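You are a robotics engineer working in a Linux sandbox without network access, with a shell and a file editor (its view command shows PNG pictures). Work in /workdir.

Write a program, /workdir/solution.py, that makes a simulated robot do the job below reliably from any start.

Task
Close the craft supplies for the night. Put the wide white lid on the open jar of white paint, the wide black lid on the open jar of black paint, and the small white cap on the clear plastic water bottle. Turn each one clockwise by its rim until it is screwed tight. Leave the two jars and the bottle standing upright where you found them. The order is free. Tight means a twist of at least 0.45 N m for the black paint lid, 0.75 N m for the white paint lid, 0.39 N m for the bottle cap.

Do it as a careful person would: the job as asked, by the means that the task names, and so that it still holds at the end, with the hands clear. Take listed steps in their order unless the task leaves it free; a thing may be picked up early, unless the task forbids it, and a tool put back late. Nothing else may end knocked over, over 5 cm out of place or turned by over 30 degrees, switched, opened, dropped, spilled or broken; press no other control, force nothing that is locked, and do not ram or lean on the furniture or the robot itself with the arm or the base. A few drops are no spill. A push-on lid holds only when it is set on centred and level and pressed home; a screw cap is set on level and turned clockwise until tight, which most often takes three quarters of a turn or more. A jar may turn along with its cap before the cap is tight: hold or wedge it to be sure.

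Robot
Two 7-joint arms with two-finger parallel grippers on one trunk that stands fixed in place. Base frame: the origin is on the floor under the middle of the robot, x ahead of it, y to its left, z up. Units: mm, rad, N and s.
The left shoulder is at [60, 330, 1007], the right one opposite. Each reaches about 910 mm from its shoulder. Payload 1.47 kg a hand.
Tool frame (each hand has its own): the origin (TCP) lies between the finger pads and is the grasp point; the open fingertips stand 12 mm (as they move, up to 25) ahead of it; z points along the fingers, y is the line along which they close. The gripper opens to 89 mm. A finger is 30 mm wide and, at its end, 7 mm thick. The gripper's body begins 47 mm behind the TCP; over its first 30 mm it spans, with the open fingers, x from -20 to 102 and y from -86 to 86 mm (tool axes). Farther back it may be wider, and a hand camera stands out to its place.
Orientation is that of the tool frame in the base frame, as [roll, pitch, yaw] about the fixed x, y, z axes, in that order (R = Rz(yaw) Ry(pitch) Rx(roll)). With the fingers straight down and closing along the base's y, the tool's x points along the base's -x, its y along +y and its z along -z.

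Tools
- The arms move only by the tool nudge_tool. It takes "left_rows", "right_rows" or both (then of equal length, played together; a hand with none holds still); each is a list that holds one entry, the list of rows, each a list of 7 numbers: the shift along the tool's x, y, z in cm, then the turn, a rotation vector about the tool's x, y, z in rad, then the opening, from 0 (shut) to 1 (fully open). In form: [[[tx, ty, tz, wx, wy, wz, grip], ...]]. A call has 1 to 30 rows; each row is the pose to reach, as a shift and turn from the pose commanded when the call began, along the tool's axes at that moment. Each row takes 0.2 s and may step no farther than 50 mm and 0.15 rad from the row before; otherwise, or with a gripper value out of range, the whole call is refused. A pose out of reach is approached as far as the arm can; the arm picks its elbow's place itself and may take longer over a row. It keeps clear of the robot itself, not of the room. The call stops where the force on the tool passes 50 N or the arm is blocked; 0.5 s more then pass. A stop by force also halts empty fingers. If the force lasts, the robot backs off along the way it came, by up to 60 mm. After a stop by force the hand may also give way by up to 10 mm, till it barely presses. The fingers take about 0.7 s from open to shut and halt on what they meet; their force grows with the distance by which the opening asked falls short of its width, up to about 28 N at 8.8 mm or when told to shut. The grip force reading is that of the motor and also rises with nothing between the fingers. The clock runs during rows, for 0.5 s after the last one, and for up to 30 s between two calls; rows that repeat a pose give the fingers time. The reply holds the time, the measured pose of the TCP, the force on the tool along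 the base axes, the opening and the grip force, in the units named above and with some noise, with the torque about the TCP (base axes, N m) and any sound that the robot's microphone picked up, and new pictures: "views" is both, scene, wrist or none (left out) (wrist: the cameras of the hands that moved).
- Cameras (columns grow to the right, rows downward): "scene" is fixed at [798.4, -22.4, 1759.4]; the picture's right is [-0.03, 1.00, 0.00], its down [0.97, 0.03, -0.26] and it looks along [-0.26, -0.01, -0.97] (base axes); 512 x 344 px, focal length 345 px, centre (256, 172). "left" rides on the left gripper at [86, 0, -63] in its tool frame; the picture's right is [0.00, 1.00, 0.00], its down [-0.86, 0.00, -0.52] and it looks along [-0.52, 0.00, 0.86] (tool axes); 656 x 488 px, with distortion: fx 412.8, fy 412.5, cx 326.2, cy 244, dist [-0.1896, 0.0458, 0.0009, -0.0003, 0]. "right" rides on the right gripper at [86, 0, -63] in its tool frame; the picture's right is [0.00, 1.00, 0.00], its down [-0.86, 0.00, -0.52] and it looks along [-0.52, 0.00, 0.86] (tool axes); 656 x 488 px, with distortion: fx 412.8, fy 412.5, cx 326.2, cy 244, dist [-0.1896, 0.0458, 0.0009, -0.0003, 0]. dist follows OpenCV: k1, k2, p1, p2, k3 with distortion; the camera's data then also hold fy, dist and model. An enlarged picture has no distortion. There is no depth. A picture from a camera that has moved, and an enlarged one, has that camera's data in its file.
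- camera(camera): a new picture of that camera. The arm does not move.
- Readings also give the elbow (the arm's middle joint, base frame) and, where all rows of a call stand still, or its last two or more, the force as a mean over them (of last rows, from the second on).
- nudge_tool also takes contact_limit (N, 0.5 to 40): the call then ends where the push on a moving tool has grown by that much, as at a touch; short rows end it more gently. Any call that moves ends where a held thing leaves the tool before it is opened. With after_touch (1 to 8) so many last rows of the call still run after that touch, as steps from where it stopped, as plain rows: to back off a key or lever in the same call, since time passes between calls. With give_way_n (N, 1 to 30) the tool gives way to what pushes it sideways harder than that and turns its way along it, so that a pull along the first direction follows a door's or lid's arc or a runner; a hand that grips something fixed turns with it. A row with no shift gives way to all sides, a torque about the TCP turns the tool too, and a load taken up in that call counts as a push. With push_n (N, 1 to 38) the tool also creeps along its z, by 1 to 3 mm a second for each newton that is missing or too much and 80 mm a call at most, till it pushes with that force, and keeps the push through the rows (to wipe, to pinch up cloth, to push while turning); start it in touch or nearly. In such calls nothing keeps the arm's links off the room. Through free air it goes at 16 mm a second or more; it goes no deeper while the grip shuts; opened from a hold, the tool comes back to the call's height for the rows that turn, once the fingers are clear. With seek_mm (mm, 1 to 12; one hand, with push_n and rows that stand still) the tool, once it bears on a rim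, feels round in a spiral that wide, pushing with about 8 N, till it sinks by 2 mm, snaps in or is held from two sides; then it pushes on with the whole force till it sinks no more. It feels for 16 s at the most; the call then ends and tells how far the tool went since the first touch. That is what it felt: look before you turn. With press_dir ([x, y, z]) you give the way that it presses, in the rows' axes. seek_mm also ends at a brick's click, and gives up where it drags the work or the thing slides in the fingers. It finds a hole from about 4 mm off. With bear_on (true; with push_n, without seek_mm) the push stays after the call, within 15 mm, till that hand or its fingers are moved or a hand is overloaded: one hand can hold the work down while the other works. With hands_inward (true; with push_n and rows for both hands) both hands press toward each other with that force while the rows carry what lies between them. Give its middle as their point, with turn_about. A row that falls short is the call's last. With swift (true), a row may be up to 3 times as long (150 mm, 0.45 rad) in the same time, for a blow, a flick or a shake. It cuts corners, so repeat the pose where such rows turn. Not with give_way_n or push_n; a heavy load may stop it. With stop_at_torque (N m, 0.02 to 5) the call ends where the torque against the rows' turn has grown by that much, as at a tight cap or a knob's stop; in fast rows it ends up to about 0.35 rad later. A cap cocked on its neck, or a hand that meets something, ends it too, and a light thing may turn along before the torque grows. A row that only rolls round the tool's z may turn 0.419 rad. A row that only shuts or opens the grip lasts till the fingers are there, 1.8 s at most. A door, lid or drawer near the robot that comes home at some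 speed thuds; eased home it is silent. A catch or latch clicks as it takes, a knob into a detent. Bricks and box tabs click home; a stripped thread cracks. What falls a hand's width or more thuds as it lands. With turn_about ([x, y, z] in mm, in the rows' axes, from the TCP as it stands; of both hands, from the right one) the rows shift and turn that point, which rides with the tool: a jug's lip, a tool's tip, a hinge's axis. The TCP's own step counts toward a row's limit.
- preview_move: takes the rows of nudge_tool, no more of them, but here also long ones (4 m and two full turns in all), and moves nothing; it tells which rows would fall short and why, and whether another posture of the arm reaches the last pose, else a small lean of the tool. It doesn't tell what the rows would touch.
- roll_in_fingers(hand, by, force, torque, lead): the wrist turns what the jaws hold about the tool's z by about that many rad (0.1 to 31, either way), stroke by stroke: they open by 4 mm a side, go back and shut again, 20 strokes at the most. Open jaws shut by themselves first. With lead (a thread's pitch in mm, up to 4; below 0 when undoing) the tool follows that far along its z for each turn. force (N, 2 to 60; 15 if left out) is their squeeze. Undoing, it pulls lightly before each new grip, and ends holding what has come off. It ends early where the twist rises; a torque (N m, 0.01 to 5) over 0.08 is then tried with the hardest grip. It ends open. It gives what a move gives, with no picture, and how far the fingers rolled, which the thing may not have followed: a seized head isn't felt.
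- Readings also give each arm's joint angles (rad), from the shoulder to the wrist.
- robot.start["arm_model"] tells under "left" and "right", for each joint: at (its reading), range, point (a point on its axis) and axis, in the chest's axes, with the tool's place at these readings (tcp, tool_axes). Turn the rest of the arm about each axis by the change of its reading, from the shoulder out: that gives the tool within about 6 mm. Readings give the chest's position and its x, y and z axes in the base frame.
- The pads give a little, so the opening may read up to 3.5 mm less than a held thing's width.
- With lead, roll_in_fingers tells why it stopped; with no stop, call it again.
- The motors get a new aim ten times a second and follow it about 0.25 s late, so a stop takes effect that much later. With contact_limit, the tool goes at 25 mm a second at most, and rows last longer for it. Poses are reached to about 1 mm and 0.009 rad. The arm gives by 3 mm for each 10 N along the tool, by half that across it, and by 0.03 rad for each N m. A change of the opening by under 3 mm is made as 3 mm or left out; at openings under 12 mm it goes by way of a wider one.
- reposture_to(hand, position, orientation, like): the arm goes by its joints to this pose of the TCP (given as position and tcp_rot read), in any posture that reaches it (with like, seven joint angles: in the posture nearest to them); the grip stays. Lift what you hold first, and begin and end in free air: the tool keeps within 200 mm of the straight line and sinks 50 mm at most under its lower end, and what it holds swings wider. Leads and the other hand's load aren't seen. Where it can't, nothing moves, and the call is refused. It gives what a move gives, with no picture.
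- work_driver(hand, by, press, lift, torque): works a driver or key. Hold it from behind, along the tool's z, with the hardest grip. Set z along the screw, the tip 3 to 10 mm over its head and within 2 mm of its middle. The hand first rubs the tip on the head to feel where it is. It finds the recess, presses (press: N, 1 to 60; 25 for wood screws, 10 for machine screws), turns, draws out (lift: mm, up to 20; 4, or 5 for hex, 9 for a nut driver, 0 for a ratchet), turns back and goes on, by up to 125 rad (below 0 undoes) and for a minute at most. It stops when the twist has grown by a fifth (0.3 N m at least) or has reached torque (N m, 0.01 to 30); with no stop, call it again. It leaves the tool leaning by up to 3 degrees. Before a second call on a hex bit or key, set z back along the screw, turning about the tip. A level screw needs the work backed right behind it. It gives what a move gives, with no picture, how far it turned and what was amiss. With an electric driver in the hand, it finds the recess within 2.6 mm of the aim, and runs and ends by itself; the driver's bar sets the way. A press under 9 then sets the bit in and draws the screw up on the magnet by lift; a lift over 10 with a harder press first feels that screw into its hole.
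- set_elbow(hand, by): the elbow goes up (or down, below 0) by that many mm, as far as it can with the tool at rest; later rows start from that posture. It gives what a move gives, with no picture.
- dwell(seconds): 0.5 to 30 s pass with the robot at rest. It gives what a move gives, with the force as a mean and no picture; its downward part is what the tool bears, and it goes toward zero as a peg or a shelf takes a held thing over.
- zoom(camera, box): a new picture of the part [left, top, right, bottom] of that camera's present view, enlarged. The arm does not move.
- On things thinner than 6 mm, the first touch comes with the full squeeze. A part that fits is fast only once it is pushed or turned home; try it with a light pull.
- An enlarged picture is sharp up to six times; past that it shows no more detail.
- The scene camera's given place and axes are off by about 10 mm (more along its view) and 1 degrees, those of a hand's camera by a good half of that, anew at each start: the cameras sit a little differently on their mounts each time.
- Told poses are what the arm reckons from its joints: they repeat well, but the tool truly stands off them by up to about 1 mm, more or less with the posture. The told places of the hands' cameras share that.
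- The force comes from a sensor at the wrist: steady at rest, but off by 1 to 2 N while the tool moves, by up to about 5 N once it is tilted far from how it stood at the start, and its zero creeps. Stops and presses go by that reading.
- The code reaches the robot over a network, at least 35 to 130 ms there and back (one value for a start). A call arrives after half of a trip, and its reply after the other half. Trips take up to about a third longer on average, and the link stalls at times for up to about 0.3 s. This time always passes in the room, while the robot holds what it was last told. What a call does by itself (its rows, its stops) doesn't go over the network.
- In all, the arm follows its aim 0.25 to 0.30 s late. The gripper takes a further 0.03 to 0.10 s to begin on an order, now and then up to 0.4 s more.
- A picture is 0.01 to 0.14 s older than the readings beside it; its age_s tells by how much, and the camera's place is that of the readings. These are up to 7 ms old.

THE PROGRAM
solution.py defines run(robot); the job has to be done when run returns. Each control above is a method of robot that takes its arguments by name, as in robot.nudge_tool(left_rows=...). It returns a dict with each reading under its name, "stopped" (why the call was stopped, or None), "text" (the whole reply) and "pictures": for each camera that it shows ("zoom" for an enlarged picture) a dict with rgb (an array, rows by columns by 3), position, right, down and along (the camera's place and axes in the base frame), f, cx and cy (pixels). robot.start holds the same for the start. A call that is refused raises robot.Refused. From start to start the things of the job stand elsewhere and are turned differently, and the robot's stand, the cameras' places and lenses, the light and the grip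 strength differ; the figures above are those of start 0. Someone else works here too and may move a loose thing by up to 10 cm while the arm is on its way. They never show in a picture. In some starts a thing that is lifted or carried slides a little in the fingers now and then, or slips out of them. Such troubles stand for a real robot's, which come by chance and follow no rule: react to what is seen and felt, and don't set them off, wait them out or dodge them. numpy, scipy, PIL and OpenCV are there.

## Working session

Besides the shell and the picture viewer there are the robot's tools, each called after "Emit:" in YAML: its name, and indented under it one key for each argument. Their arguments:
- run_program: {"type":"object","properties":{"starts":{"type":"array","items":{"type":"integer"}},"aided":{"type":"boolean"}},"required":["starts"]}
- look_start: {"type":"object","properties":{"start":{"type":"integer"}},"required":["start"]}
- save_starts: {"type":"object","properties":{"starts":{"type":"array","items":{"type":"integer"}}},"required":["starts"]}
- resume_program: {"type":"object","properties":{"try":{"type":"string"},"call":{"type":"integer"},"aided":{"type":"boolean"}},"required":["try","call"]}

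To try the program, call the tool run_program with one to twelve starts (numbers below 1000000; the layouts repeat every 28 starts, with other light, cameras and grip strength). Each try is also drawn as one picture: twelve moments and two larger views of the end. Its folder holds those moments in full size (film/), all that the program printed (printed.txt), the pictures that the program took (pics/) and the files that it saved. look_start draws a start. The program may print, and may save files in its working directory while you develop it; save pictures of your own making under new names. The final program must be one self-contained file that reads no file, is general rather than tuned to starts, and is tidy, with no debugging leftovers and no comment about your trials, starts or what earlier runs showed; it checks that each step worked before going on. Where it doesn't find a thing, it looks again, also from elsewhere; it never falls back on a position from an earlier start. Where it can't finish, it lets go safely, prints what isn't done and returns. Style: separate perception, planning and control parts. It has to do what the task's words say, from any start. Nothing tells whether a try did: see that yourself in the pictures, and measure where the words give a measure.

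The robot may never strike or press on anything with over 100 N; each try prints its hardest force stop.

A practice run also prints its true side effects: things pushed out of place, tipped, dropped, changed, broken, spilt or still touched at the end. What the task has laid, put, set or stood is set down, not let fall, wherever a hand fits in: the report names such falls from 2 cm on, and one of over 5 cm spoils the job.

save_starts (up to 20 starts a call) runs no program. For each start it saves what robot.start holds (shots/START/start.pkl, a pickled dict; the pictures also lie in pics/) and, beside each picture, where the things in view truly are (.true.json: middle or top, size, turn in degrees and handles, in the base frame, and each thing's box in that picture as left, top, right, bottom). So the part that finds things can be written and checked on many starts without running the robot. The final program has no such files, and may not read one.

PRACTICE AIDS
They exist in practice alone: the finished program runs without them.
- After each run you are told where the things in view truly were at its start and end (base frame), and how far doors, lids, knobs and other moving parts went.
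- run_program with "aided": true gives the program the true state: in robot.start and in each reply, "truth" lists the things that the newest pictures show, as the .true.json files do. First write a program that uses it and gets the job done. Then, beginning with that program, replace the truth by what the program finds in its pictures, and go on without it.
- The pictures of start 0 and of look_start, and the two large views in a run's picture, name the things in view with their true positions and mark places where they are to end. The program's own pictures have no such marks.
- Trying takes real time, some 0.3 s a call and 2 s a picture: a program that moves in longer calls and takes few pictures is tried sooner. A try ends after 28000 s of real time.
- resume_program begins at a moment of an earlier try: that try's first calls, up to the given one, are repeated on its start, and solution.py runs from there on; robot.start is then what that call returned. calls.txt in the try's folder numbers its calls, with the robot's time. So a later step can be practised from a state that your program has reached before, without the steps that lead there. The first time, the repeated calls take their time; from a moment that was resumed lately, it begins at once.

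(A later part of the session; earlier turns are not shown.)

```bash
cd /workdir && cat src/10_view.py src/20_things.py src/25_eyes.py
```

```text
# =============================================================================
# Perception: pictures and cameras
# =============================================================================

class View:
    """A picture with its camera.

    A camera's error is its shift and turn in its own axes, the shift of the
    picture's centre, and the part by which the focal length is longer than told.
    """

    def __init__(self, picture, error=np.zeros(9)):
        self.rgb = np.asarray(picture["rgb"], np.float32)
        self.grey = self.rgb.mean(2)
        axes = np.array([picture["right"], picture["down"], picture["along"]], float).T
        self.told = (np.array(picture["position"], float), Rotation.from_matrix(axes).as_matrix(),
                     np.array([picture["cx"], picture["cy"]]) - 0.5,
                     np.array([picture["f"], picture.get("fy") or picture["f"]]))
        self.lens = np.zeros(5) if picture.get("dist") is None else np.array(picture["dist"], float)
        self.size = np.array(self.grey.shape[::-1])
        self.correct(error)

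    def correct(self, error):
        position, axes, centre, focal = self.told
        self.position = position + axes @ error[:3]
        self.axes = axes @ Rotation.from_rotvec(error[3:6]).as_matrix()
        self.centre, self.focal = centre + error[6:8], focal * (1 + error[8])
        return self

    def project(self, points):
        """Pixels of points; those far outside the field of view land outside the picture."""
        local = (points - self.position) @ self.axes
        x, y = np.moveaxis(local[..., :2] / np.maximum(local[..., 2:], 1e-3), -1, 0)
        k1, k2, p1, p2, k3 = self.lens
        r2 = np.minimum(x * x + y * y, 2.0)
        scale = 1 + r2 * (k1 + r2 * (k2 + r2 * k3))
        bent = np.stack([x * scale + 2 * p1 * x * y + p2 * (r2 + 2 * x * x),
                         y * scale + 2 * p2 * x * y + p1 * (r2 + 2 * y * y)], -1)
        return np.clip(bent * self.focal + self.centre, -9999, 9999)

    def point_at(self, pixel, z):
        """The point at a height that a pixel shows; for pictures without distortion."""
        ray = self.axes @ np.r_[(pixel - self.centre) / self.focal, 1.0]
        return self.position + ray * (z - self.position[2]) / ray[2]

    def shows(self, points, border=3):
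        pixels = self.project(points)
        return ((pixels > border) & (pixels < self.size - border)).all(-1)

    def normals(self, points, tangents):
        """Directions in the picture that cross the edges, from their left to their right."""
        along = unit(self.project(points + 0.1 * tangents) - self.project(points) + 1e-9)
        return np.stack([-along[:, 1], along[:, 0]], -1)

    def grain(self, point):
        """Millimetres per pixel at a point."""
        return float((point - self.position) @ self.axes[:, 2] / self.focal[0])

    @cached_property
    def white(self):
        """The colour of the bare table: the commonest among the bright ones."""
        return np.median(self.rgb[self.grey >= 0.85 * np.percentile(self.grey[self.grey > 0], 85)], 0)

    @cached_property
    def edges(self):
        """Vectors toward the bright side of sharp edges, up to 1 long; soft shading gives none."""
        fine, coarse = gradient(blurred(self.grey, 0.9)), gradient(blurred(self.grey, 3.0))
        slope = np.linalg.norm(fine, axis=2) + 1e-6
        sharp = np.maximum(slope - np.linalg.norm(coarse, axis=2), 0)
        return fine * (np.log1p(sharp / 0.7) / 4 / slope)[..., None]


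def sample(image, pixels):
    """Values between the pixels, for a table of places; zero outside the picture."""
    return cv2.remap(image, pixels.astype(np.float32), None, cv2.INTER_LINEAR)


def blurred(image, sigma):
    return cv2.GaussianBlur(image, (0, 0), sigma)


def gradient(image):
    return np.dstack([cv2.Sobel(image, cv2.CV_32F, *order, scale=1 / 8) for order in ((1, 0), (0, 1))])


def table_grid(z, step):
    """Points all over the work area; rows run along x and columns along y."""
    xs, ys = (np.arange(low, high, step) for low, high in WORK_AREA)
    return np.stack(np.broadcast_arrays(xs[:, None], ys, z), -1)


def zoom_boxes(view, table):
    """Parts of the scene picture that cover the work area at about a millimetre per pixel."""
    pixels = view.project(table_grid(table, 20.0)).reshape(-1, 2)
    low, high = np.maximum(pixels.min(0), 0), np.minimum(pixels.max(0), view.size)
    size = np.minimum(view.size * 1.15 * view.focal[0] / (view.position[2] - table), high - low)
    counts = np.ceil((high - low - 8) / (size - 8)).astype(int)
    corners = product(*(np.linspace(*limits) for limits in zip(low, high - size, counts)))
    return [[*map(float, corner), *map(float, corner + size)] for corner in corners]


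def overhead_picture(views, table):
    """What a camera at the same place would see looking straight down, a pixel to the millimetre."""
    grid, position = table_grid(table, 1.0), views[0].position
    total, weights = 0.0, 1e-9
    for view in views:
        pixels = view.project(grid)
        weight = np.clip(np.minimum(pixels, view.size - 1 - pixels).min(-1), 0, 16).astype(np.float32)
        total, weights = total + weight[..., None] * sample(view.rgb, pixels), weights + weight
    return {"rgb": total / weights[..., None], "position": position, "right": (0, 1, 0), "down": (1, 0, 0),
            "along": (0, 0, -1), "f": position[2] - table,
            "cx": position[1] - grid[0, 0, 1] + 0.5, "cy": position[0] - grid[0, 0, 0] + 0.5}


# =============================================================================
# Perception: where the cameras truly sit
# =============================================================================

# Straight stretches of a finger's outline as its camera sees it, from the pad's middle at the tip.
FINGER_OUTLINE = (((15.75, 7.05, -15), (15.75, 7.05, -5)), ((14.36, 5.9, -0.8), (14.36, 3.6, -0.8)),
                  ((10, 0.2, -1), (-10, 0.2, -1)), ((-15, 0.2, -6), (-15, 0.2, -24)))
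HAND_CAMERA_SPREAD = np.r_[4.0, 4.0, 8.0, [rad(0.55)] * 3, 7.0, 7.0, 0.01]
SCENE_CAMERA_SPREAD = np.r_[8.0, 8.0, 18.0, [rad(1.0)] * 3, 15.0, 15.0, 0.01]


@dataclass(frozen=True)
class Calibration:
    """A camera's error as far as it is known.  The columns of doubt span what is still open."""
    error: np.ndarray
    doubt: np.ndarray

    @classmethod
    def unknown(cls, spread):
        return cls(np.zeros(9), np.diag(spread))


def brightest_of(views):
    """The last view with each pixel at its brightest, which leaves only the fingers dark."""
    merged = copy(views[-1])
    merged.grey = np.max([view.grey for view in views], 0)
    return merged


def finger_edges(opening):
    """Points on the fingers' outline in the tool frame, and tangents that have the finger at their left."""
    corners = np.array(FINGER_OUTLINE) + [0.0, opening / 2, fingertip(opening)]
    points = np.concatenate([np.linspace(a, b, 10) for a, b in corners])
    tangents = np.repeat(unit(corners[:, 1] - corners[:, 0]), 10, 0)
    mirror = np.array([1.0, -1.0, 1.0])
    return np.vstack([points, points * mirror]), np.vstack([tangents, -tangents * mirror])


def rising_edges(grey, pixels, normals, reach):
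    """How far along each normal the picture turns from dark to bright, and how sharply."""
    steps = np.linspace(-reach, reach, 4 * reach + 1)
    slopes = np.gradient(sample(grey, pixels[:, None] + steps[:, None] * normals[:, None]), steps, axis=1)
    peak, near = slopes.max(1), np.abs(steps - steps[slopes.argmax(1)][:, None]) < 2.1
    weights = np.maximum(slopes - 0.6 * peak[:, None], 0) * near
    return (weights @ steps) / (weights.sum(1) + 1e-9), peak


def calibrate_on_fingers(shots):
    """A hand camera's calibration from (view, tool frame, opening) shots of its own fingers."""
    spread = np.r_[HAND_CAMERA_SPREAD, 0.3, [0.6] * len(shots)]

    def outlines(guess):
        error = guess * spread
        for (view, (tcp, tool), opening), play in zip(shots, error[10:]):
            points, tangents = finger_edges(opening + play)
            yield view.correct(error[:9]), points @ tool.T + tcp, tangents @ tool.T

    def misses(guess):
        pixels = np.vstack([view.project(points) for view, points, _ in outlines(guess)])
        return (((pixels - found) * normals).sum(1) + guess[9] * spread[9])[clear]

    guess = np.zeros(len(spread))
    for reach in (48, 36, 24, 12, 6, 3, 3):
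        rows = []
        for view, points, tangents in outlines(guess):
            pixels, normals = view.project(points), view.normals(points, tangents)
            offsets, sharpness = rising_edges(blurred(view.grey, max(0.7, reach / 12)), pixels, normals, reach)
            rows.append((pixels + offsets[:, None] * normals, normals,
                         (sharpness > 0.4 * np.percentile(sharpness, 70)) & view.shows(points)))
        found, normals, clear = map(np.concatenate, zip(*rows))
        fit = least_squares(lambda x: np.r_[misses(x) / max(0.5, reach / 10), x], guess, loss="soft_l1")
        guess = fit.x
    if (np.abs(misses(guess)) < 0.8).sum() < 0.6 * len(clear):
        return Calibration.unknown(HAND_CAMERA_SPREAD)
    covariance = np.linalg.inv(fit.jac.T @ fit.jac)[:9, :9]
    return Calibration((guess * spread)[:9], spread[:9, None] * np.linalg.cholesky(covariance))
# =============================================================================
# Perception: the things of the job
# =============================================================================

@dataclass(frozen=True)
class Ring:
    """A level circle that shows as an edge.  Tone: 1 brighter inside, -1 darker, 0 either."""
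    radius: float
    height: float
    tone: int
    behind: bool = True


@dataclass(frozen=True)
class Looks:
    """The edges of a thing: rings, the plainest first, and walls as (radius, bottom, top, tone).

    A fit that scores less than least has not found the thing.
    """
    least: float
    rings: tuple
    walls: tuple = ()

    def raised(self, by):
        return Looks(self.least, tuple(replace(ring, height=ring.height + by) for ring in self.rings),
                     tuple((radius, low + by, high + by, tone) for radius, low, high, tone in self.walls))

    def edges_from(self, eye):
        """Points, tangents and tones of the edges that show to an eye, in the thing's own frame."""
        facing, distance = bearing(eye), np.hypot(*eye[:2])
        rows = []
        for ring in self.rings:
            for angle in np.linspace(0, 2 * np.pi, 64, endpoint=False):
                out = np.array([np.cos(angle), np.sin(angle), 0])
                if ring.behind or distance * np.cos(angle - facing) > ring.radius:
                    rows.append((ring.radius * out + ring.height * UP, np.cross(UP, out), ring.tone))
        for (radius, low, high, tone), side in product(self.walls, (1, -1)):
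            if distance > 2 * radius:
                angle = facing + side * np.arccos(radius / distance)
                out = np.array([np.cos(angle), np.sin(angle), 0])
                rows += [(radius * out + z * UP, side * UP, tone) for z in np.arange(low, high, 3.0)]
        return tuple(map(np.array, zip(*rows)))


def lid_looks(least, shape, top_radius, tone):
    return Looks(least, (Ring(top_radius, shape.height - 0.3, tone), Ring(shape.radius, 0.0, min(tone, 0), False)),
                 ((shape.radius, 2.0, shape.height, min(tone, 0)),))


JAR_RIM = (Ring(25.0, 65.7, -1), Ring(27.2, 65.7, 1))
LOOKS = {"black jar": Looks(0.34, JAR_RIM), "white jar": Looks(0.27, JAR_RIM),
         "bottle": Looks(0.24, (Ring(30.9, 104.8, -1), Ring(30.0, 1.0, -1, False))),
         "black lid": lid_looks(0.34, LID, 30.0, -1), "white lid": lid_looks(0.23, LID, 29.85, 1),
         "cap": lid_looks(0.23, CAP, 15.45, 1)}


def fit_scores(view, looks, feet):
    """How well the picture's edges agree with the thing at each of some places close together."""
    middle = feet.mean(0)
    points, tangents, tones = looks.edges_from(view.position - middle)
    inward = -view.normals(middle + points, tangents).astype(np.float32)
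    edges = sample(view.edges, view.project(feet[:, None] + points))
    across = (edges * inward).sum(-1)
    agreement = np.maximum(np.where(tones == 0, np.abs(across), tones * across), 0)
    return (agreement ** 3 / ((edges ** 2).sum(-1) + 1e-9)).mean(1)


def lattice(centre, directions, reach, step):
    """Points round a centre, along some directions."""
    line = step * np.arange(-np.ceil(reach / step), np.ceil(reach / step) + 1)
    return centre + np.array(list(product(line, repeat=len(directions)))) @ np.array(directions)


def fit_place(view, looks, guess, reach, directions=np.eye(3)[:2]):
    """The best foot within reach of a guess, along the given directions, and its score."""
    step = 1.4 * view.grain(guess + looks.rings[0].height * UP)
    patch = min(reach, 12.0)
    centres = lattice(guess, directions, reach - patch, 2 * patch)
    tried = [lattice(centre, directions, patch, step) for centre in centres]
    scores = np.concatenate([fit_scores(view, looks, feet) for feet in tried])
    best = np.vstack(tried)[scores.argmax()]
    for step in (step / 3, step / 9):
        feet = lattice(best, directions, 3 * step, step)
        scores = fit_scores(view, looks, feet)
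        best = feet[scores.argmax()]
    return best, float(scores.max())


def fit_near(view, looks, guess, reach):
    """The foot of a thing close to a guess, or None.  Its size in the picture helps to tell its distance."""
    top = looks.rings[0].height * UP
    ray = unit(guess + top - view.position)
    rough = max((fit_place(view, looks, guess + depth * ray, reach) for depth in (-3, 0, 3)), key=lambda fit: fit[1])
    ray = unit(rough[0] + top - view.position)
    across = unit(np.cross(ray, view.axes[:, 1]))
    foot, score = fit_place(view, looks, rough[0], 1.0, [across, np.cross(ray, across), 5 * ray])
    if score < looks.least * (0.7 + np.linalg.norm(foot - guess) / 30):
        return None
    return foot + 0.3 * ray * (guess[2] - foot[2]) / ray[2]


def ring_candidates(view, rings, table, count=8):
    """In an overhead view, the feet where most of some rings of one height shows, the best first."""
    height = rings[0].height
    offsets = np.dstack(np.mgrid[-70:71, -70:71][::-1])
    distance = np.linalg.norm(offsets, axis=2) + 1e-6
    kernel = 0.0
    for ring in rings:
        band = np.exp(-(distance - ring.radius / view.grain((table + height) * UP)) ** 2 / 2)
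        kernel -= ring.tone * offsets * (band / band.sum() / distance)[..., None]
    edges = view.edges / np.maximum(np.linalg.norm(view.edges, axis=2, keepdims=True), 0.3)
    scores = sum(cv2.filter2D(edges[..., i], -1, kernel[..., i]) for i in (0, 1))
    peaks = np.argwhere((scores == cv2.dilate(scores, np.ones((21, 21)))) & (scores > 0.48))
    peaks = peaks[np.argsort(-scores[tuple(peaks.T)])[:count]]
    return [view.point_at(peak[::-1], table + height) - height * UP for peak in peaks]


def patch_colours(view, centre, inner, outer):
    """The colours on a level ring-shaped patch, as parts of the bare table's."""
    angles, radii = np.meshgrid(np.linspace(0, 2 * np.pi, 40, endpoint=False), np.linspace(inner, outer, 6))
    points = centre + radii[..., None] * np.stack([np.cos(angles), np.sin(angles), 0 * angles], -1)
    return sample(view.rgb, view.project(points)).reshape(-1, 3) / view.white


def has_colours_of(name, view, centre):
    """Whether the inside of a ring is shaded as that thing's."""
    radius = LOOKS[name].rings[0].radius
    inside = patch_colours(view, centre, 0.15 * radius, 0.8 * radius)
    low, middle, high = np.percentile(inside.mean(1), [10, 50, 90])
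    rim, wall = (np.median(patch_colours(view, centre, *band)) for band in ((25.8, 26.4), (21.0, 23.5)))
    tint = patch_colours(view, centre, 0.55 * radius, 0.9 * radius)
    blue = np.median((tint[:, 2] - tint[:, 0]) / (tint.mean(1) + 0.05))
    plain_white = low > 0.72 and high - low < 0.12 and -0.1 < blue < 0.03
    return {"black jar": 0.02 < low < 0.22 and rim > 0.55,
            "white jar": low > 0.3 and rim - wall > 0.1 and blue < 0.03,
            "bottle": middle > 0.45 and blue > 0.03,
            "black lid": 0.02 < low and high < 0.6 and rim < 0.6 and high - low < 0.25 and abs(blue) < 0.045,
            "white lid": plain_white, "cap": plain_white}[name]


def face_of(name, closed):
    """The thing whose looks are seen from above, and how high it sits: a closed jar shows its lid."""
    if name in closed and SHAPES[name] == JAR:
        return LID_OF[name], closed_height(name) - LID.height
    return name, 0.0


def looks_of(name, closed):
    face, height = face_of(name, closed)
    return LOOKS[face].raised(height)


def find_thing(view, name, closed, table):
    """The foot of a thing in an overhead view, or None."""
    looks = looks_of(name, closed)
    top = looks.rings[0].height
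    for foot in ring_candidates(view, [ring for ring in looks.rings if ring.height == top], table):
        if has_colours_of(face_of(name, closed)[0], view, foot + top * UP):
            return fit_place(view, looks, foot, 2.0)[0]
    return None


def align_cameras(sightings, calibrations, table):
    """The cameras' errors and the table's height, from (camera, view, name, foot) sightings of the same things."""
    names = sorted({name for _, _, name, _ in sightings})
    heights = {name: LOOKS[name].rings[0].height for name in names}
    pixels = [view.project(foot + heights[name] * UP) for _, view, name, foot in sightings]
    first = [np.median([foot[:2] for _, _, seen, foot in sightings if seen == name], 0) for name in names]
    fixed = 9 * len(calibrations) + 1

    def unpack(x):
        errors = {camera: known.error + known.doubt @ part
                  for (camera, known), part in zip(calibrations.items(), x[1:fixed].reshape(-1, 9))}
        return errors, table + 15 * x[0], dict(zip(names, first + 10 * x[fixed:].reshape(-1, 2)))

    def misses(x):
        errors, z, places = unpack(x)
        gaps = [view.correct(errors[camera]).project(np.r_[places[name], z + heights[name]]) - pixel
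                for (camera, view, name, _), pixel in zip(sightings, pixels)]
        return np.r_[np.ravel(gaps) / 0.8, x[:fixed]]

    guess = np.zeros(fixed + 2 * len(names))
    for loss in ("soft_l1", "cauchy"):
        guess = least_squares(misses, guess, loss=loss, f_scale=2.5).x
    return unpack(guess)[:2]


# =============================================================================
# Perception: everything else on the table
# =============================================================================

class Clutter:
    """Whatever is neither bare table nor a thing of the job, taken to be as tall as it is wide."""
    STEP = 2.0
    LEVELS = (16.0, 32.0, 50.0)

    def __init__(self, view, overviews, table, feet):
        def on_table(source, mask):
            return sample(mask.astype(np.float32), source.project(table_grid(table, self.STEP))) > 0.5

        unseen = ndimage.binary_dilation(~on_table(view, view.grey > 0), iterations=5)
        bare = on_table(view, bare_table(view))
        for overview in overviews:
            bare |= unseen & on_table(overview, bare_table(overview))
        outline = np.zeros(bare.shape, np.uint8)
        broad = cv2.morphologyEx(bare.astype(np.uint8), cv2.MORPH_OPEN, np.ones((15, 15)))
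        cv2.fillConvexPoly(outline, cv2.convexHull(cv2.findNonZero(broad)), 1)
        past_edge = ndimage.binary_erosion(np.cumsum(outline, 0) > 0, np.ones((7, 1)), border_value=1)
        own = on_table(view, silhouettes(view, feet))
        labels, count = ndimage.label(ndimage.binary_opening(past_edge & ~bare & ~own, np.ones((3, 3))))
        taken = (labels > 0) & (np.bincount(labels.ravel())[labels] > 30)
        widths = ndimage.maximum(2 * self.distances(~taken), labels, np.arange(count + 1))
        classes = np.searchsorted(self.LEVELS[:-1], np.asarray(widths)[labels] - 8)
        self.ranges = [self.distances(taken & (classes == i)) for i in range(len(self.LEVELS))]
        self.bare = self.distances(taken | (outline == 0))
        self.tallest = self.LEVELS[-1]

    def distances(self, mask):
        return np.minimum(cv2.distanceTransform((~mask).astype(np.uint8), cv2.DIST_L2, 5), 500) * self.STEP

    def cells(self, xy):
        cells = np.rint((xy - np.array(WORK_AREA)[:, 0]) / self.STEP).astype(int)
        return tuple(np.clip(cells, 0, np.array(self.bare.shape) - 1).T)

    def gaps(self, xy, heights):
        """How far points over the table are from the nearest clutter."""
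        cells = self.cells(xy)
        return np.min([np.hypot(ranges[cells], np.maximum(heights - min(level, self.tallest), 0))
                       for level, ranges in zip(self.LEVELS, self.ranges)], 0)

    def bare_radius(self, spot):
        return float(self.bare[self.cells(spot[:2])])


def bare_table(view):
    """Where an overhead view shows the table itself, in light or in shade."""
    colours = cv2.GaussianBlur(view.rgb, (0, 0), 1.5) / view.white
    odd = (colours.mean(2) < 0.55) | (np.ptp(colours, axis=2) > 0.1)
    marked = (odd | (np.linalg.norm(view.edges, axis=2) > 0.33)).astype(np.uint8)
    labels, count = ndimage.label(cv2.morphologyEx(marked, cv2.MORPH_CLOSE, np.ones((7, 7))))
    sizes = np.bincount(labels.ravel(), minlength=count + 1)
    labels, count = ndimage.label((labels == 0) | (sizes[labels] < 70))
    return (labels > 0) & (np.bincount(labels.ravel())[labels] > 2500)


def silhouettes(view, feet):
    """The parts of a view that the things of the job cover, with a border."""
    mask = np.zeros(view.grey.shape, np.uint8)
    angles = np.linspace(0, 2 * np.pi, 24, endpoint=False)
    circle = np.c_[np.cos(angles), np.sin(angles), 0 * angles]
    for name, foot in feet.items():
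        points = [foot + (radius + 7) * circle + z * UP for radius, top in SHAPES[name].outline for z in (0, top + 5)]
        cv2.fillConvexPoly(mask, cv2.convexHull(view.project(np.vstack(points)).astype(np.int32)), 1)
    return mask
# =============================================================================
# Perception: taking the pictures
# =============================================================================

class Eyes:
    """Takes pictures, corrects them by what is known of the cameras, and finds the things."""

    def __init__(self, robot):
        self.robot = robot
        self.table = USUAL_TABLE_HEIGHT
        self.errors = dict.fromkeys(("scene", *HANDS), np.zeros(9))
        self.overviews = []

    def hand_view(self, hand):
        return View(self.robot.camera(camera=hand)["pictures"][hand], self.errors[hand])

    def scene_view(self):
        boxes = zoom_boxes(View(self.robot.start["pictures"]["scene"]), USUAL_TABLE_HEIGHT)
        parts = [View(self.robot.zoom(camera="scene", box=box)["pictures"]["zoom"]) for box in boxes]
        return View(overhead_picture(parts, USUAL_TABLE_HEIGHT), self.errors["scene"])

    def calibrate(self, views, finger_shots):
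        """From each hand's views of the table and its shots of its own fingers."""
        calibrations = {hand: calibrate_on_fingers(finger_shots[hand]) for hand in HANDS}
        calibrations["scene"] = Calibration.unknown(SCENE_CAMERA_SPREAD)
        scene = self.scene_view()
        rough = self.things_in(scene, SHAPES, ())
        sightings = [("scene", scene, name, foot) for name, foot in rough.items()]
        for hand in HANDS:
            for view in views[hand]:
                overhead = self.overhead(view.correct(calibrations[hand].error))
                sightings += [(hand, view, name, fit_place(view, LOOKS[name], foot, 2.0)[0])
                              for name, foot in self.things_in(overhead, rough, ()).items()
                              if np.linalg.norm(foot - rough[name]) < 90]
        if not sightings:
            raise Trouble("none of the things was found")
        self.errors, self.table = align_cameras(sightings, calibrations, self.table)
        self.overviews = [self.overhead(view.correct(self.errors[hand])) for hand in HANDS for view in views[hand]]

    def overhead(self, view):
        return View(overhead_picture([view], self.table))

    def things_in(self, overhead, names, closed):
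        feet = {name: find_thing(overhead, name, closed, self.table) for name in names}
        return {name: foot for name, foot in feet.items() if foot is not None}

    def locate(self, hand, name, closed, guess):
        """The foot of a thing that should stand before the hand."""
        foot = fit_near(self.hand_view(hand), looks_of(name, closed), guess, 12.0)
        if foot is None:
            raise Trouble(f"the {name} is not where it was seen")
        return foot

    def look_again(self, hand, name, foot):
        """A better foot for an open container that another hand has located."""
        return (foot + fit_place(self.hand_view(hand), LOOKS[name], foot, 4.0)[0]) / 2

    def sag(self, hand, name, closed, foot):
        """How far below the given foot a container hangs that is held from the side."""
        view, looks = self.hand_view(hand), looks_of(name, closed)
        return max(np.arange(0.0, 42.0, 4.0), key=lambda drop: fit_place(view, looks, foot - drop * UP, 2.0)[1])
```

```bash
cd /workdir && cat dev/hook.py; ls dev tmp runs | head -150; grep -n "DEVIATE\|NEAR" runs/025*/log.txt
```

```text
# ---- development hooks -------------------------------------------------------
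import pickle, time, traceback
np.set_printoptions(precision=1, suppress=True, linewidth=220)
NAMES={'white paint jar':'white jar','black paint jar':'black jar','water bottle':'bottle','white paint lid':'white lid','black paint lid':'black lid','bottle cap':'cap'}
import builtins
def print(*a,**k):
    k.pop('file',None)
    with open('log.txt','a') as f: builtins.print(*a,file=f,**k)
    if a and isinstance(a[0],str) and a[0].split(' ')[0] in ('Trying','Giving','Not','All','CRASH'): builtins.print(*a)
G={'n':0,'truth':{},'calls':0}
def T(): return 'c%d t%.0f'%(G['calls'],G['H'].readings['time_s'])
def true(name):
    t=G['truth'].get(name); return t and 'TRUE %s yaw %s tilt %s z %s'%(t['centre'][:2],t['yaw'],t['tilt'],t['foot_top_z'])
def tfoot(name):
    t=G['truth'].get(name); return np.array([*t['centre'][:2],t['foot_top_z'][0]]) if t else np.full(3,np.nan)
class Spy:
    def __init__(s,r): s.r=r; s.start=r.start; s.Refused=r.Refused
    def __getattr__(s,k):
        f=getattr(s.r,k)
        def g(**a):
            rep=f(**a); G['calls']+=1
            if rep.get('pictures'): G['pic']=list(rep['pictures'].values())[0]
            if rep.get('truth'):
                tr=rep['truth']['things'] if isinstance(rep['truth'],dict) else rep['truth']
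                if rep.get('pictures'): G['truth']={NAMES[t['name']]:t for t in tr if t['name'] in NAMES} if k=='camera' else {**G['truth'],**{NAMES[t['name']]:t for t in tr if t['name'] in NAMES}}
            snd=[v for kk,v in rep.items() if 'sound' in kk and v]
            if snd: print('   SOUND',snd,T())
            if rep.get('stopped') and 'contact_limit' not in a and 'stop_at_torque' not in a: print('   STOP',rep['stopped'],T())
            return rep
        return g
def wrapm(cls,name,after=None,before=None):
    f=getattr(cls,name)
    def g(self,*a,**k):
        t=time.time()
        if before: before(self,*a)
        r=f(self,*a,**k); G['dt']=time.time()-t
        if after: after(self,r,*a)
        return r
    setattr(cls,name,g)
def keep(tag,**k):
    G['n']+=1; p={kk:v for kk,v in G['pic'].items()}; pickle.dump(dict(pic=p,errors=G['E'].errors,table=G['E'].table,truth=G['truth'],**k),open('%02d_%s.pkl'%(G['n'],tag),'wb'))
def init_hook(self,r,robot): G['H'],G['E'],G['S']=self.hands,self.eyes,self
wrapm(Skills,'__init__',init_hook)
wrapm(Eyes,'calibrate',lambda s,r,*a:print('calibrated table %.1f'%s.table,s.errors['left'][:3],s.errors['right'][:3],T()))
def survey_hook(s,r):
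    print('survey',{n:(np.round(f[:2]).tolist(),round(float(np.linalg.norm((f-tfoot(n))[:2])),1)) for n,f in r.feet.items()},T())
    G['n']+=1; pickle.dump(dict(table=r.table,feet=r.feet,clutter=r.clutter.__dict__,closed=set(s.closed),scene=G['scene'],errors=s.eyes.errors),open('%02d_survey.pkl'%G['n'],'wb'))
wrapm(Skills,'survey',survey_hook)
_op=overhead_picture
def overhead_picture(views,table):
    p=_op(views,table)
    if len(views)>1: G['scene']={**p,'rgb':p['rgb'].round().astype(np.uint8)}
    return p
def choose_hook(s,r):
    if r:
        p=r; d=np.degrees; G["room"]=s.room; r=[(p.hold if isinstance(p,Closing) else p.pick).name]
        if isinstance(p,Closing): print('== close',r[0],'hold',p.hold.hand,'%.0f t%.0f'%(d(p.hold.heading),d(p.hold.grip.tilt)),'lean %.0f'%(d(p.grip.tilt)-90),'stroke',d(p.stroke),'pick',p.pick and '%.0f'%d(p.pick.heading),end='')
        else: print('== carry',r[0],p.pick.hand,'t%.0f'%d(p.pick.grip.tilt),d([p.pick.heading,p.way[-1][3]]),'to',p.pick.grip.foot(p.way[-1])[:2],'lift %.0f'%(p.pick.grip.foot(p.way[0])[2]-s.room.table),len(p.way),end='')
        print(' tallest',s.room.clutter.tallest,'plan %.1fs'%G['dt'])
wrapm(Work,'choose',choose_hook)
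_fn=fit_near
def fit_near(view,looks,guess,reach):
    f=_fn(view,looks,guess,reach); G['score']=np.nan if f is None else fit_scores(view,looks,lattice(f,np.eye(3),1.,.25)).max(); G['seen']=f; G['guess']=guess
    if f is None: keep('notfound',guess=guess,reach=reach)
    return f
wrapm(Eyes,'locate',lambda s,r,h,n,c,g:print('  locate',n,'moved',r-g,'err',r-tfoot(n),'score %.2f'%G['score']))
def reach_hook(s,r,p,room):
    dq=np.abs(s.hands.joints(p.hand)-p.joints).max()
    if dq>0.15: print('DEVIATE %.2f'%dq,p.hand,np.round(s.hands.joints(p.hand),2).tolist(),np.round(p.joints,2).tolist())
def play_hook(s,r,h,*a):
    if 'room' not in G: return
    sp=link_spheres(*G['S'].planner.arms[h].frames(s.joints(h))[2:])
    if not G['room'].is_clear(sp,0.0,0.0) and G.get('near')!=G['n']:
        G['near']=G['n']; print('NEAR',h,[m for m in (-5,-10,-20) if not G['room'].is_clear(sp,m,m)],T())
wrapm(Hands,'play',play_hook)
wrapm(Skills,'reach',reach_hook,lambda s,*a:G.update(pecks=[],weights=[],turned=0))
def shut_hook(s,r,h,name):
    if G.get('lastshut')!=(name,len(G['pecks'])>0): print('  grasped',name,'w',s.hands.width(h),'gf',s.hands.readings[h+'_grip_force'],'F',s.hands.readings[h+'_ft_force'],T())
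    G['lastshut']=(name,len(G['pecks'])>0)
wrapm(Skills,'shut_on',shut_hook)
wrapm(Hands,'weigh',lambda s,r,h:G['weights'].append(r))
wrapm(Eyes,'sag',lambda s,r,h,n,c,f:print('  sag',r,'true %.0f'%(f-tfoot(n))[2]))
def again_hook(s,r,h,n,f):
    S=G['S']; l=S.loads[h]; keep('hover',frame=S.hands.frame(h),hand=h,name=l.name,grip=(l.grip.height,l.grip.tilt,l.grip.point),taken_at=l.taken_at)
    G['rim']=np.r_[r[:2],l.grip.foot(l.taken_at)[2]+SHAPES[n].height]; t=G['truth'].get(l.name)
    if t: print('  held',l.name,'slid',np.r_[t['centre'][:2],np.mean(t['foot_top_z'])-l.grip.shape.height/2]-l.grip.foot(S.hands.pose(h)),'tilt',t['tilt'],T())
wrapm(Eyes,'look_again',again_hook)
wrapm(Skills,'tap',lambda s,r,*a:G['pecks'].append(r-G['rim']))
_so=Skills.set_on
def set_on(s,plan,foot):
    job=plan.job
    try: return _so(s,plan,foot)
    finally: print('  SETON',job.lid,'pecks',len(G['pecks'])-2,'at',G['pecks'][-1][:2] if G['pecks'] else '','z',np.array([p[2] for p in G['pecks']]),T())
Skills.set_on=set_on
wrapm(Hands,'twist',lambda s,r,h,a:G.setdefault('tw',[]).append(r))
def stroke_hook(s,r,h,a,sw):
    G['turned']+=np.degrees(G['h0']-s.hands.pose(h)[3]); G.setdefault('strokes',[]).append((round(s.hands.readings[h+'_wrist_torque'][2]-G['tw'][-1],2),s.hands.readings[h+'_ft_force'][2],int(r)))
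wrapm(Skills,'stroke',stroke_hook,lambda s,h,*a:G.update(h0=s.hands.pose(h)[3]))
def tighten_hook(s,r,h,axis,zero,needed,last):
    print('  strokes turned %.0f'%G['turned'],G.pop('strokes',None)); print('  TIGHTEN',r,'needed',needed,'zero %.2f'%zero,' '.join('%.2f'%(t-zero) for t in G['tw']),'F',s.hands.readings[h+'_ft_force'],T())
wrapm(Skills,'tighten',tighten_hook,lambda s,*a:G.update(tw=[]))
wrapm(Skills,'set_down',lambda s,r,h:print('  set down',s.around[h][1],'weights',np.array(G['weights'][1:])-G['weights'][:1],T()))
_run=run
def run(robot):
    t=time.time()
    try: _run(Spy(robot))
    except Exception: print('CRASH',traceback.format_exc())
    print('END',T(),'real %.0f'%(time.time()-t))
dev:
base.py
cam.py
e1.py
e2.py
e3.py
e4.py
e5.py
e6.py
e7.py
fake.py
hook.py
kin.py
layouts.py
load.py
util.py
x1.py
x2.py

runs:
003_start0
004_start0
005_start3
006_start0
007_start3
008_start3
009_start3
010_start3
011_start3
012_start0
012_start1
012_start2
012_start4
013_start0
013_start1
013_start10
013_start11
013_start2
013_start3
013_start4
013_start5
013_start6
013_start7
013_start8
013_start9
014_start3
015_start0
015_start1
015_start2
015_start3
015_start4
016_start10
016_start11
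016_start12
016_start13
016_start14
016_start15
016_start16
016_start5
016_start6
016_start7
016_start8
016_start9
017_start13
017_start37
017_start41
017_start9
018_start6
019_start17
019_start18
019_start19
019_start20
019_start21
019_start22
019_start23
019_start24
019_start25
019_start26
019_start27
019_start6
020_start21
021_start18
022_start18
023_start18
024_start18
025_start0
025_start13
025_start18
025_start19
025_start2
025_start21
025_start3
025_start4
025_start7
025_start9

tmp:
c1.py
c2.py
c3.py
cal.pk
cal2.pk
cal3.pk
cal4.pk
dry.py
f1.py
g1.py
h1.py
j1.py
j2.py
j2r.py
j3.py
k1.py
k2.py
k3.py
m.png
m1.png
m2.png
o1.py
o2.py
p1.py
s1.py
s2.py
s3.py
s4.py
s5.py
src_ctx2
src_ctx3
sum.py
v1.py
v2.py
v3.py
runs/025_start0/log.txt:62:DEVIATE 2.86 left [1.05, 0.14, -0.6, 2.6, -2.77, 0.8, 3.06] [-1.54, -1.14, 2.02, 2.72, 0.09, -1.11, 1.09]
runs/025_start13/log.txt:74:DEVIATE 2.23 left [0.9, 0.63, 0.1, 1.96, -1.54, 1.46, 2.58] [-1.03, -1.6, 1.81, 2.08, 0.16, 0.56, 1.66]
runs/025_start13/log.txt:77:NEAR left [-5, -10, -20] c457 t721
runs/025_start2/log.txt:64:NEAR left [] c431 t668
runs/025_start7/log.txt:19:DEVIATE 0.57 right [-1.03, -1.51, 1.99, 2.59, 0.03, -0.9, 1.53] [-1.26, -1.15, 2.25, 2.56, 0.31, -0.97, 0.97]
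runs/025_start9/log.txt:51:DEVIATE 2.64 left [0.38, 0.7, 0.68, 2.09, -2.25, 1.42, 2.52] [-1.02, -1.65, 1.86, 2.16, 0.38, -0.12, 1.39]
runs/025_start9/log.txt:54:NEAR left [-5, -10] c367 t586
```

```bash
cd /workdir && sed -n 45,60p runs/025_start9/log.txt | cut -c1-260; echo; sed -n 68,82p runs/025_start13/log.txt | cut -c1-260; echo; sed -n 56,68p runs/025_start0/log.txt | cut -c1-260; ls runs/025_start9; sed -n 335,350p runs/025_start9/calls.txt | cut -c1-300; cat tmp/j1.py
```

```text
  strokes turned 264 [(0.05, 2.4, 0), (0.04, 2.9, 0), (0.03, 0.8, 0), (-0.21, 1.4, 1)]
  TIGHTEN True needed 0.39 zero 0.02 0.25 0.24 0.28 0.32 0.34 0.34 0.41 0.45 0.49 0.52 F [0.5, 0.4, 0.0] c328 t529
survey {'black jar': ([610.0, 42.0], 0.6), 'white jar': ([490.0, 279.0], 0.7), 'bottle': ([539.0, -84.0], 1.9)} c342 t548
== carry bottle left t10 [-2.7 -2.7] to [859.4  74.6] lift 12 3 tallest 50.0 plan 1.6s
  locate bottle moved [-0.5  2.2 -1.4] err [-1.4  0.5 -1. ] score 0.44
  locate bottle moved [ 0.6 -0.3 -0.3] err [-0.7  0.1 -1.3] score 0.38
DEVIATE 2.64 left [0.38, 0.7, 0.68, 2.09, -2.25, 1.42, 2.52] [-1.02, -1.65, 1.86, 2.16, 0.38, -0.12, 1.39]
  grasped bottle w 61.1 gf 27.7 F [-1.8, -1.6, 0.2] c349 t564
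  sag 0.0 true -1
NEAR left [-5, -10] c367 t586
  set down [860.1  74.5 759.1] weights [3.2 3.  3.3 3.2 2.9 3.1 2.9 2.9 3.  2.8 3.1 2.9 3.1 2.8 2.9] c382 t606
survey {'black jar': ([610.0, 42.0], 0.6), 'white jar': ([490.0, 279.0], 0.7), 'bottle': ([861.0, 75.0], 0.9)} c392 t619
All three lids are screwed tight.
END c392 t619 real 951

  strokes turned 249 [(0.05, -0.6, 0), (0.03, -1.0, 0), (0.06, 1.5, 0), (-0.23, -0.3, 1)]
  TIGHTEN True needed 0.39 zero 0.01 0.21 0.28 0.33 0.37 0.40 0.43 0.46 0.52 0.56 F [0.3, 0.0, -0.6] c410 t652
survey {'black jar': ([387.0, 136.0], 1.4), 'white jar': ([721.0, 28.0], 1.2), 'bottle': ([541.0, 40.0], 0.6)} c424 t673
== carry bottle left t10 [31.9 31.8] to [810.3 154.3] lift 12 3 tallest 50.0 plan 0.8s
  locate bottle moved [-0.8 -1.2 -1.4] err [-0.3 -1.2 -0.4] score 0.54
  locate bottle moved [ 0.4  0.2 -0.5] err [ 0.1 -0.9 -0.8] score 0.47
DEVIATE 2.23 left [0.9, 0.63, 0.1, 1.96, -1.54, 1.46, 2.58] [-1.03, -1.6, 1.81, 2.08, 0.16, 0.56, 1.66]
  grasped bottle w 60.8 gf 27.9 F [0.8, 1.5, 1.6] c431 t687
  sag 0.0 true 1
NEAR left [-5, -10, -20] c457 t721
  set down [810.4 154.1 759.9] weights [2.8 2.7 3.2 2.7 3.3 2.9 3.  3.2 2.8 2.8 3.  2.8 2.9 2.8 2.9 2.8] c466 t735
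survey {'black jar': ([387.0, 136.0], 1.4), 'white jar': ([720.0, 28.0], 1.5), 'bottle': ([811.0, 153.0], 2.0)} c475 t746
All three lids are screwed tight.
END c475 t746 real 1057

  strokes turned 250 [(0.01, 2.4, 0), (-0.01, 2.2, 0), (-0.03, -0.1, 0), (-0.01, 2.3, 0), (-0.29, 1.2, 1)]
  TIGHTEN True needed 0.39 zero -0.00 0.28 0.30 0.33 0.37 0.44 0.35 0.49 0.51 F [0.8, 0.6, -0.2] c370 t611
survey {'black jar': ([736.0, -44.0], 0.8), 'white jar': ([610.0, 19.0], 1.4), 'bottle': ([537.0, 161.0], 4.0)} c384 t632
== carry bottle left t20 [-8.3 -8.2] to [855.3 -10.6] lift 40 2 tallest 50.0 plan 6.4s
  locate bottle moved [ 4.6 -2.4 -1.1] err [ 1.1 -0.4 -1.3] score 0.46
  locate bottle moved [0.  0.3 0.2] err [ 1.1 -0.1 -1.2] score 0.44
DEVIATE 2.86 left [1.05, 0.14, -0.6, 2.6, -2.77, 0.8, 3.06] [-1.54, -1.14, 2.02, 2.72, 0.09, -1.11, 1.09]
  grasped bottle w 59.6 gf 27.8 F [0.0, -1.1, -2.9] c391 t655
  sag 0.0 true -0
  set down [855.8 -10.8 759. ] weights [3.2 3.4 3.4 3.4 3.3 3.2 3.4 3.5 3.4 3.3 3.6 3.3 3.4] c420 t698
survey {'black jar': ([736.0, -44.0], 0.8), 'white jar': ([610.0, 19.0], 1.4), 'bottle': ([857.0, -11.0], 2.2)} c429 t710
All three lids are screwed tight.
END c429 t710 real 1093
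01_survey.pkl
02_hover.pkl
03_survey.pkl
04_hover.pkl
05_survey.pkl
06_survey.pkl
07_hover.pkl
08_survey.pkl
09_survey.pkl
calls.txt
film
film.png
log.txt
pics
printed.txt
solution.py
335 542.2 s nudge_tool
336 546.2 s nudge_tool
337 547.2 s reposture_to
338 548.4 s nudge_tool
339 548.4 s zoom
340 548.5 s zoom
341 548.5 s zoom
342 548.6 s zoom
343 556.5 s nudge_tool
344 556.5 s camera
345 558.0 s nudge_tool
346 558.0 s camera
347 560.9 s nudge_tool
348 562.1 s nudge_tool
349 563.6 s nudge_tool
350 564.8 s nudge_tool
import pickle,glob,sys,numpy as np
sys.path.insert(0,'/workdir'); import solution as S
np.set_printoptions(precision=2,suppress=True,linewidth=200)
def load(run,k):
    d=pickle.load(open(sorted(glob.glob(f'/workdir/runs/{run}/*_survey.pkl'))[k],'rb'))
    c=S.Clutter.__new__(S.Clutter); c.__dict__.update(d['clutter'])
    n=int(run.split('start')[1]); st=pickle.load(open(f'/workdir/shots/{n%28 if n>39 else n}/start.pkl','rb'))
    return S.Planner(st),S.Room(d['table'],d['feet'],c)
if __name__=='__main__':
    P,room=load('019_start18',2); plan=P.plan_closing(S.JOBS[2],room); a=P.arms['left']
    print(plan.hold.joints,np.array(plan.hold.way))
    for q in (plan.hold.joints,np.array([2.74,-1.435,-2.035,2.061,-0.405,-0.712,-1.04])):
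        f=a.frames(q); sp=S.link_spheres(*f[2:]); print(f[0]); print(np.c_[sp,np.hypot(np.maximum(np.hypot(sp[:,0]-477,sp[:,1]-193)-31,0),np.maximum(sp[:,2]-830,0))-sp[:,3]])
    print(a.points,a.axes,a.zero)
```

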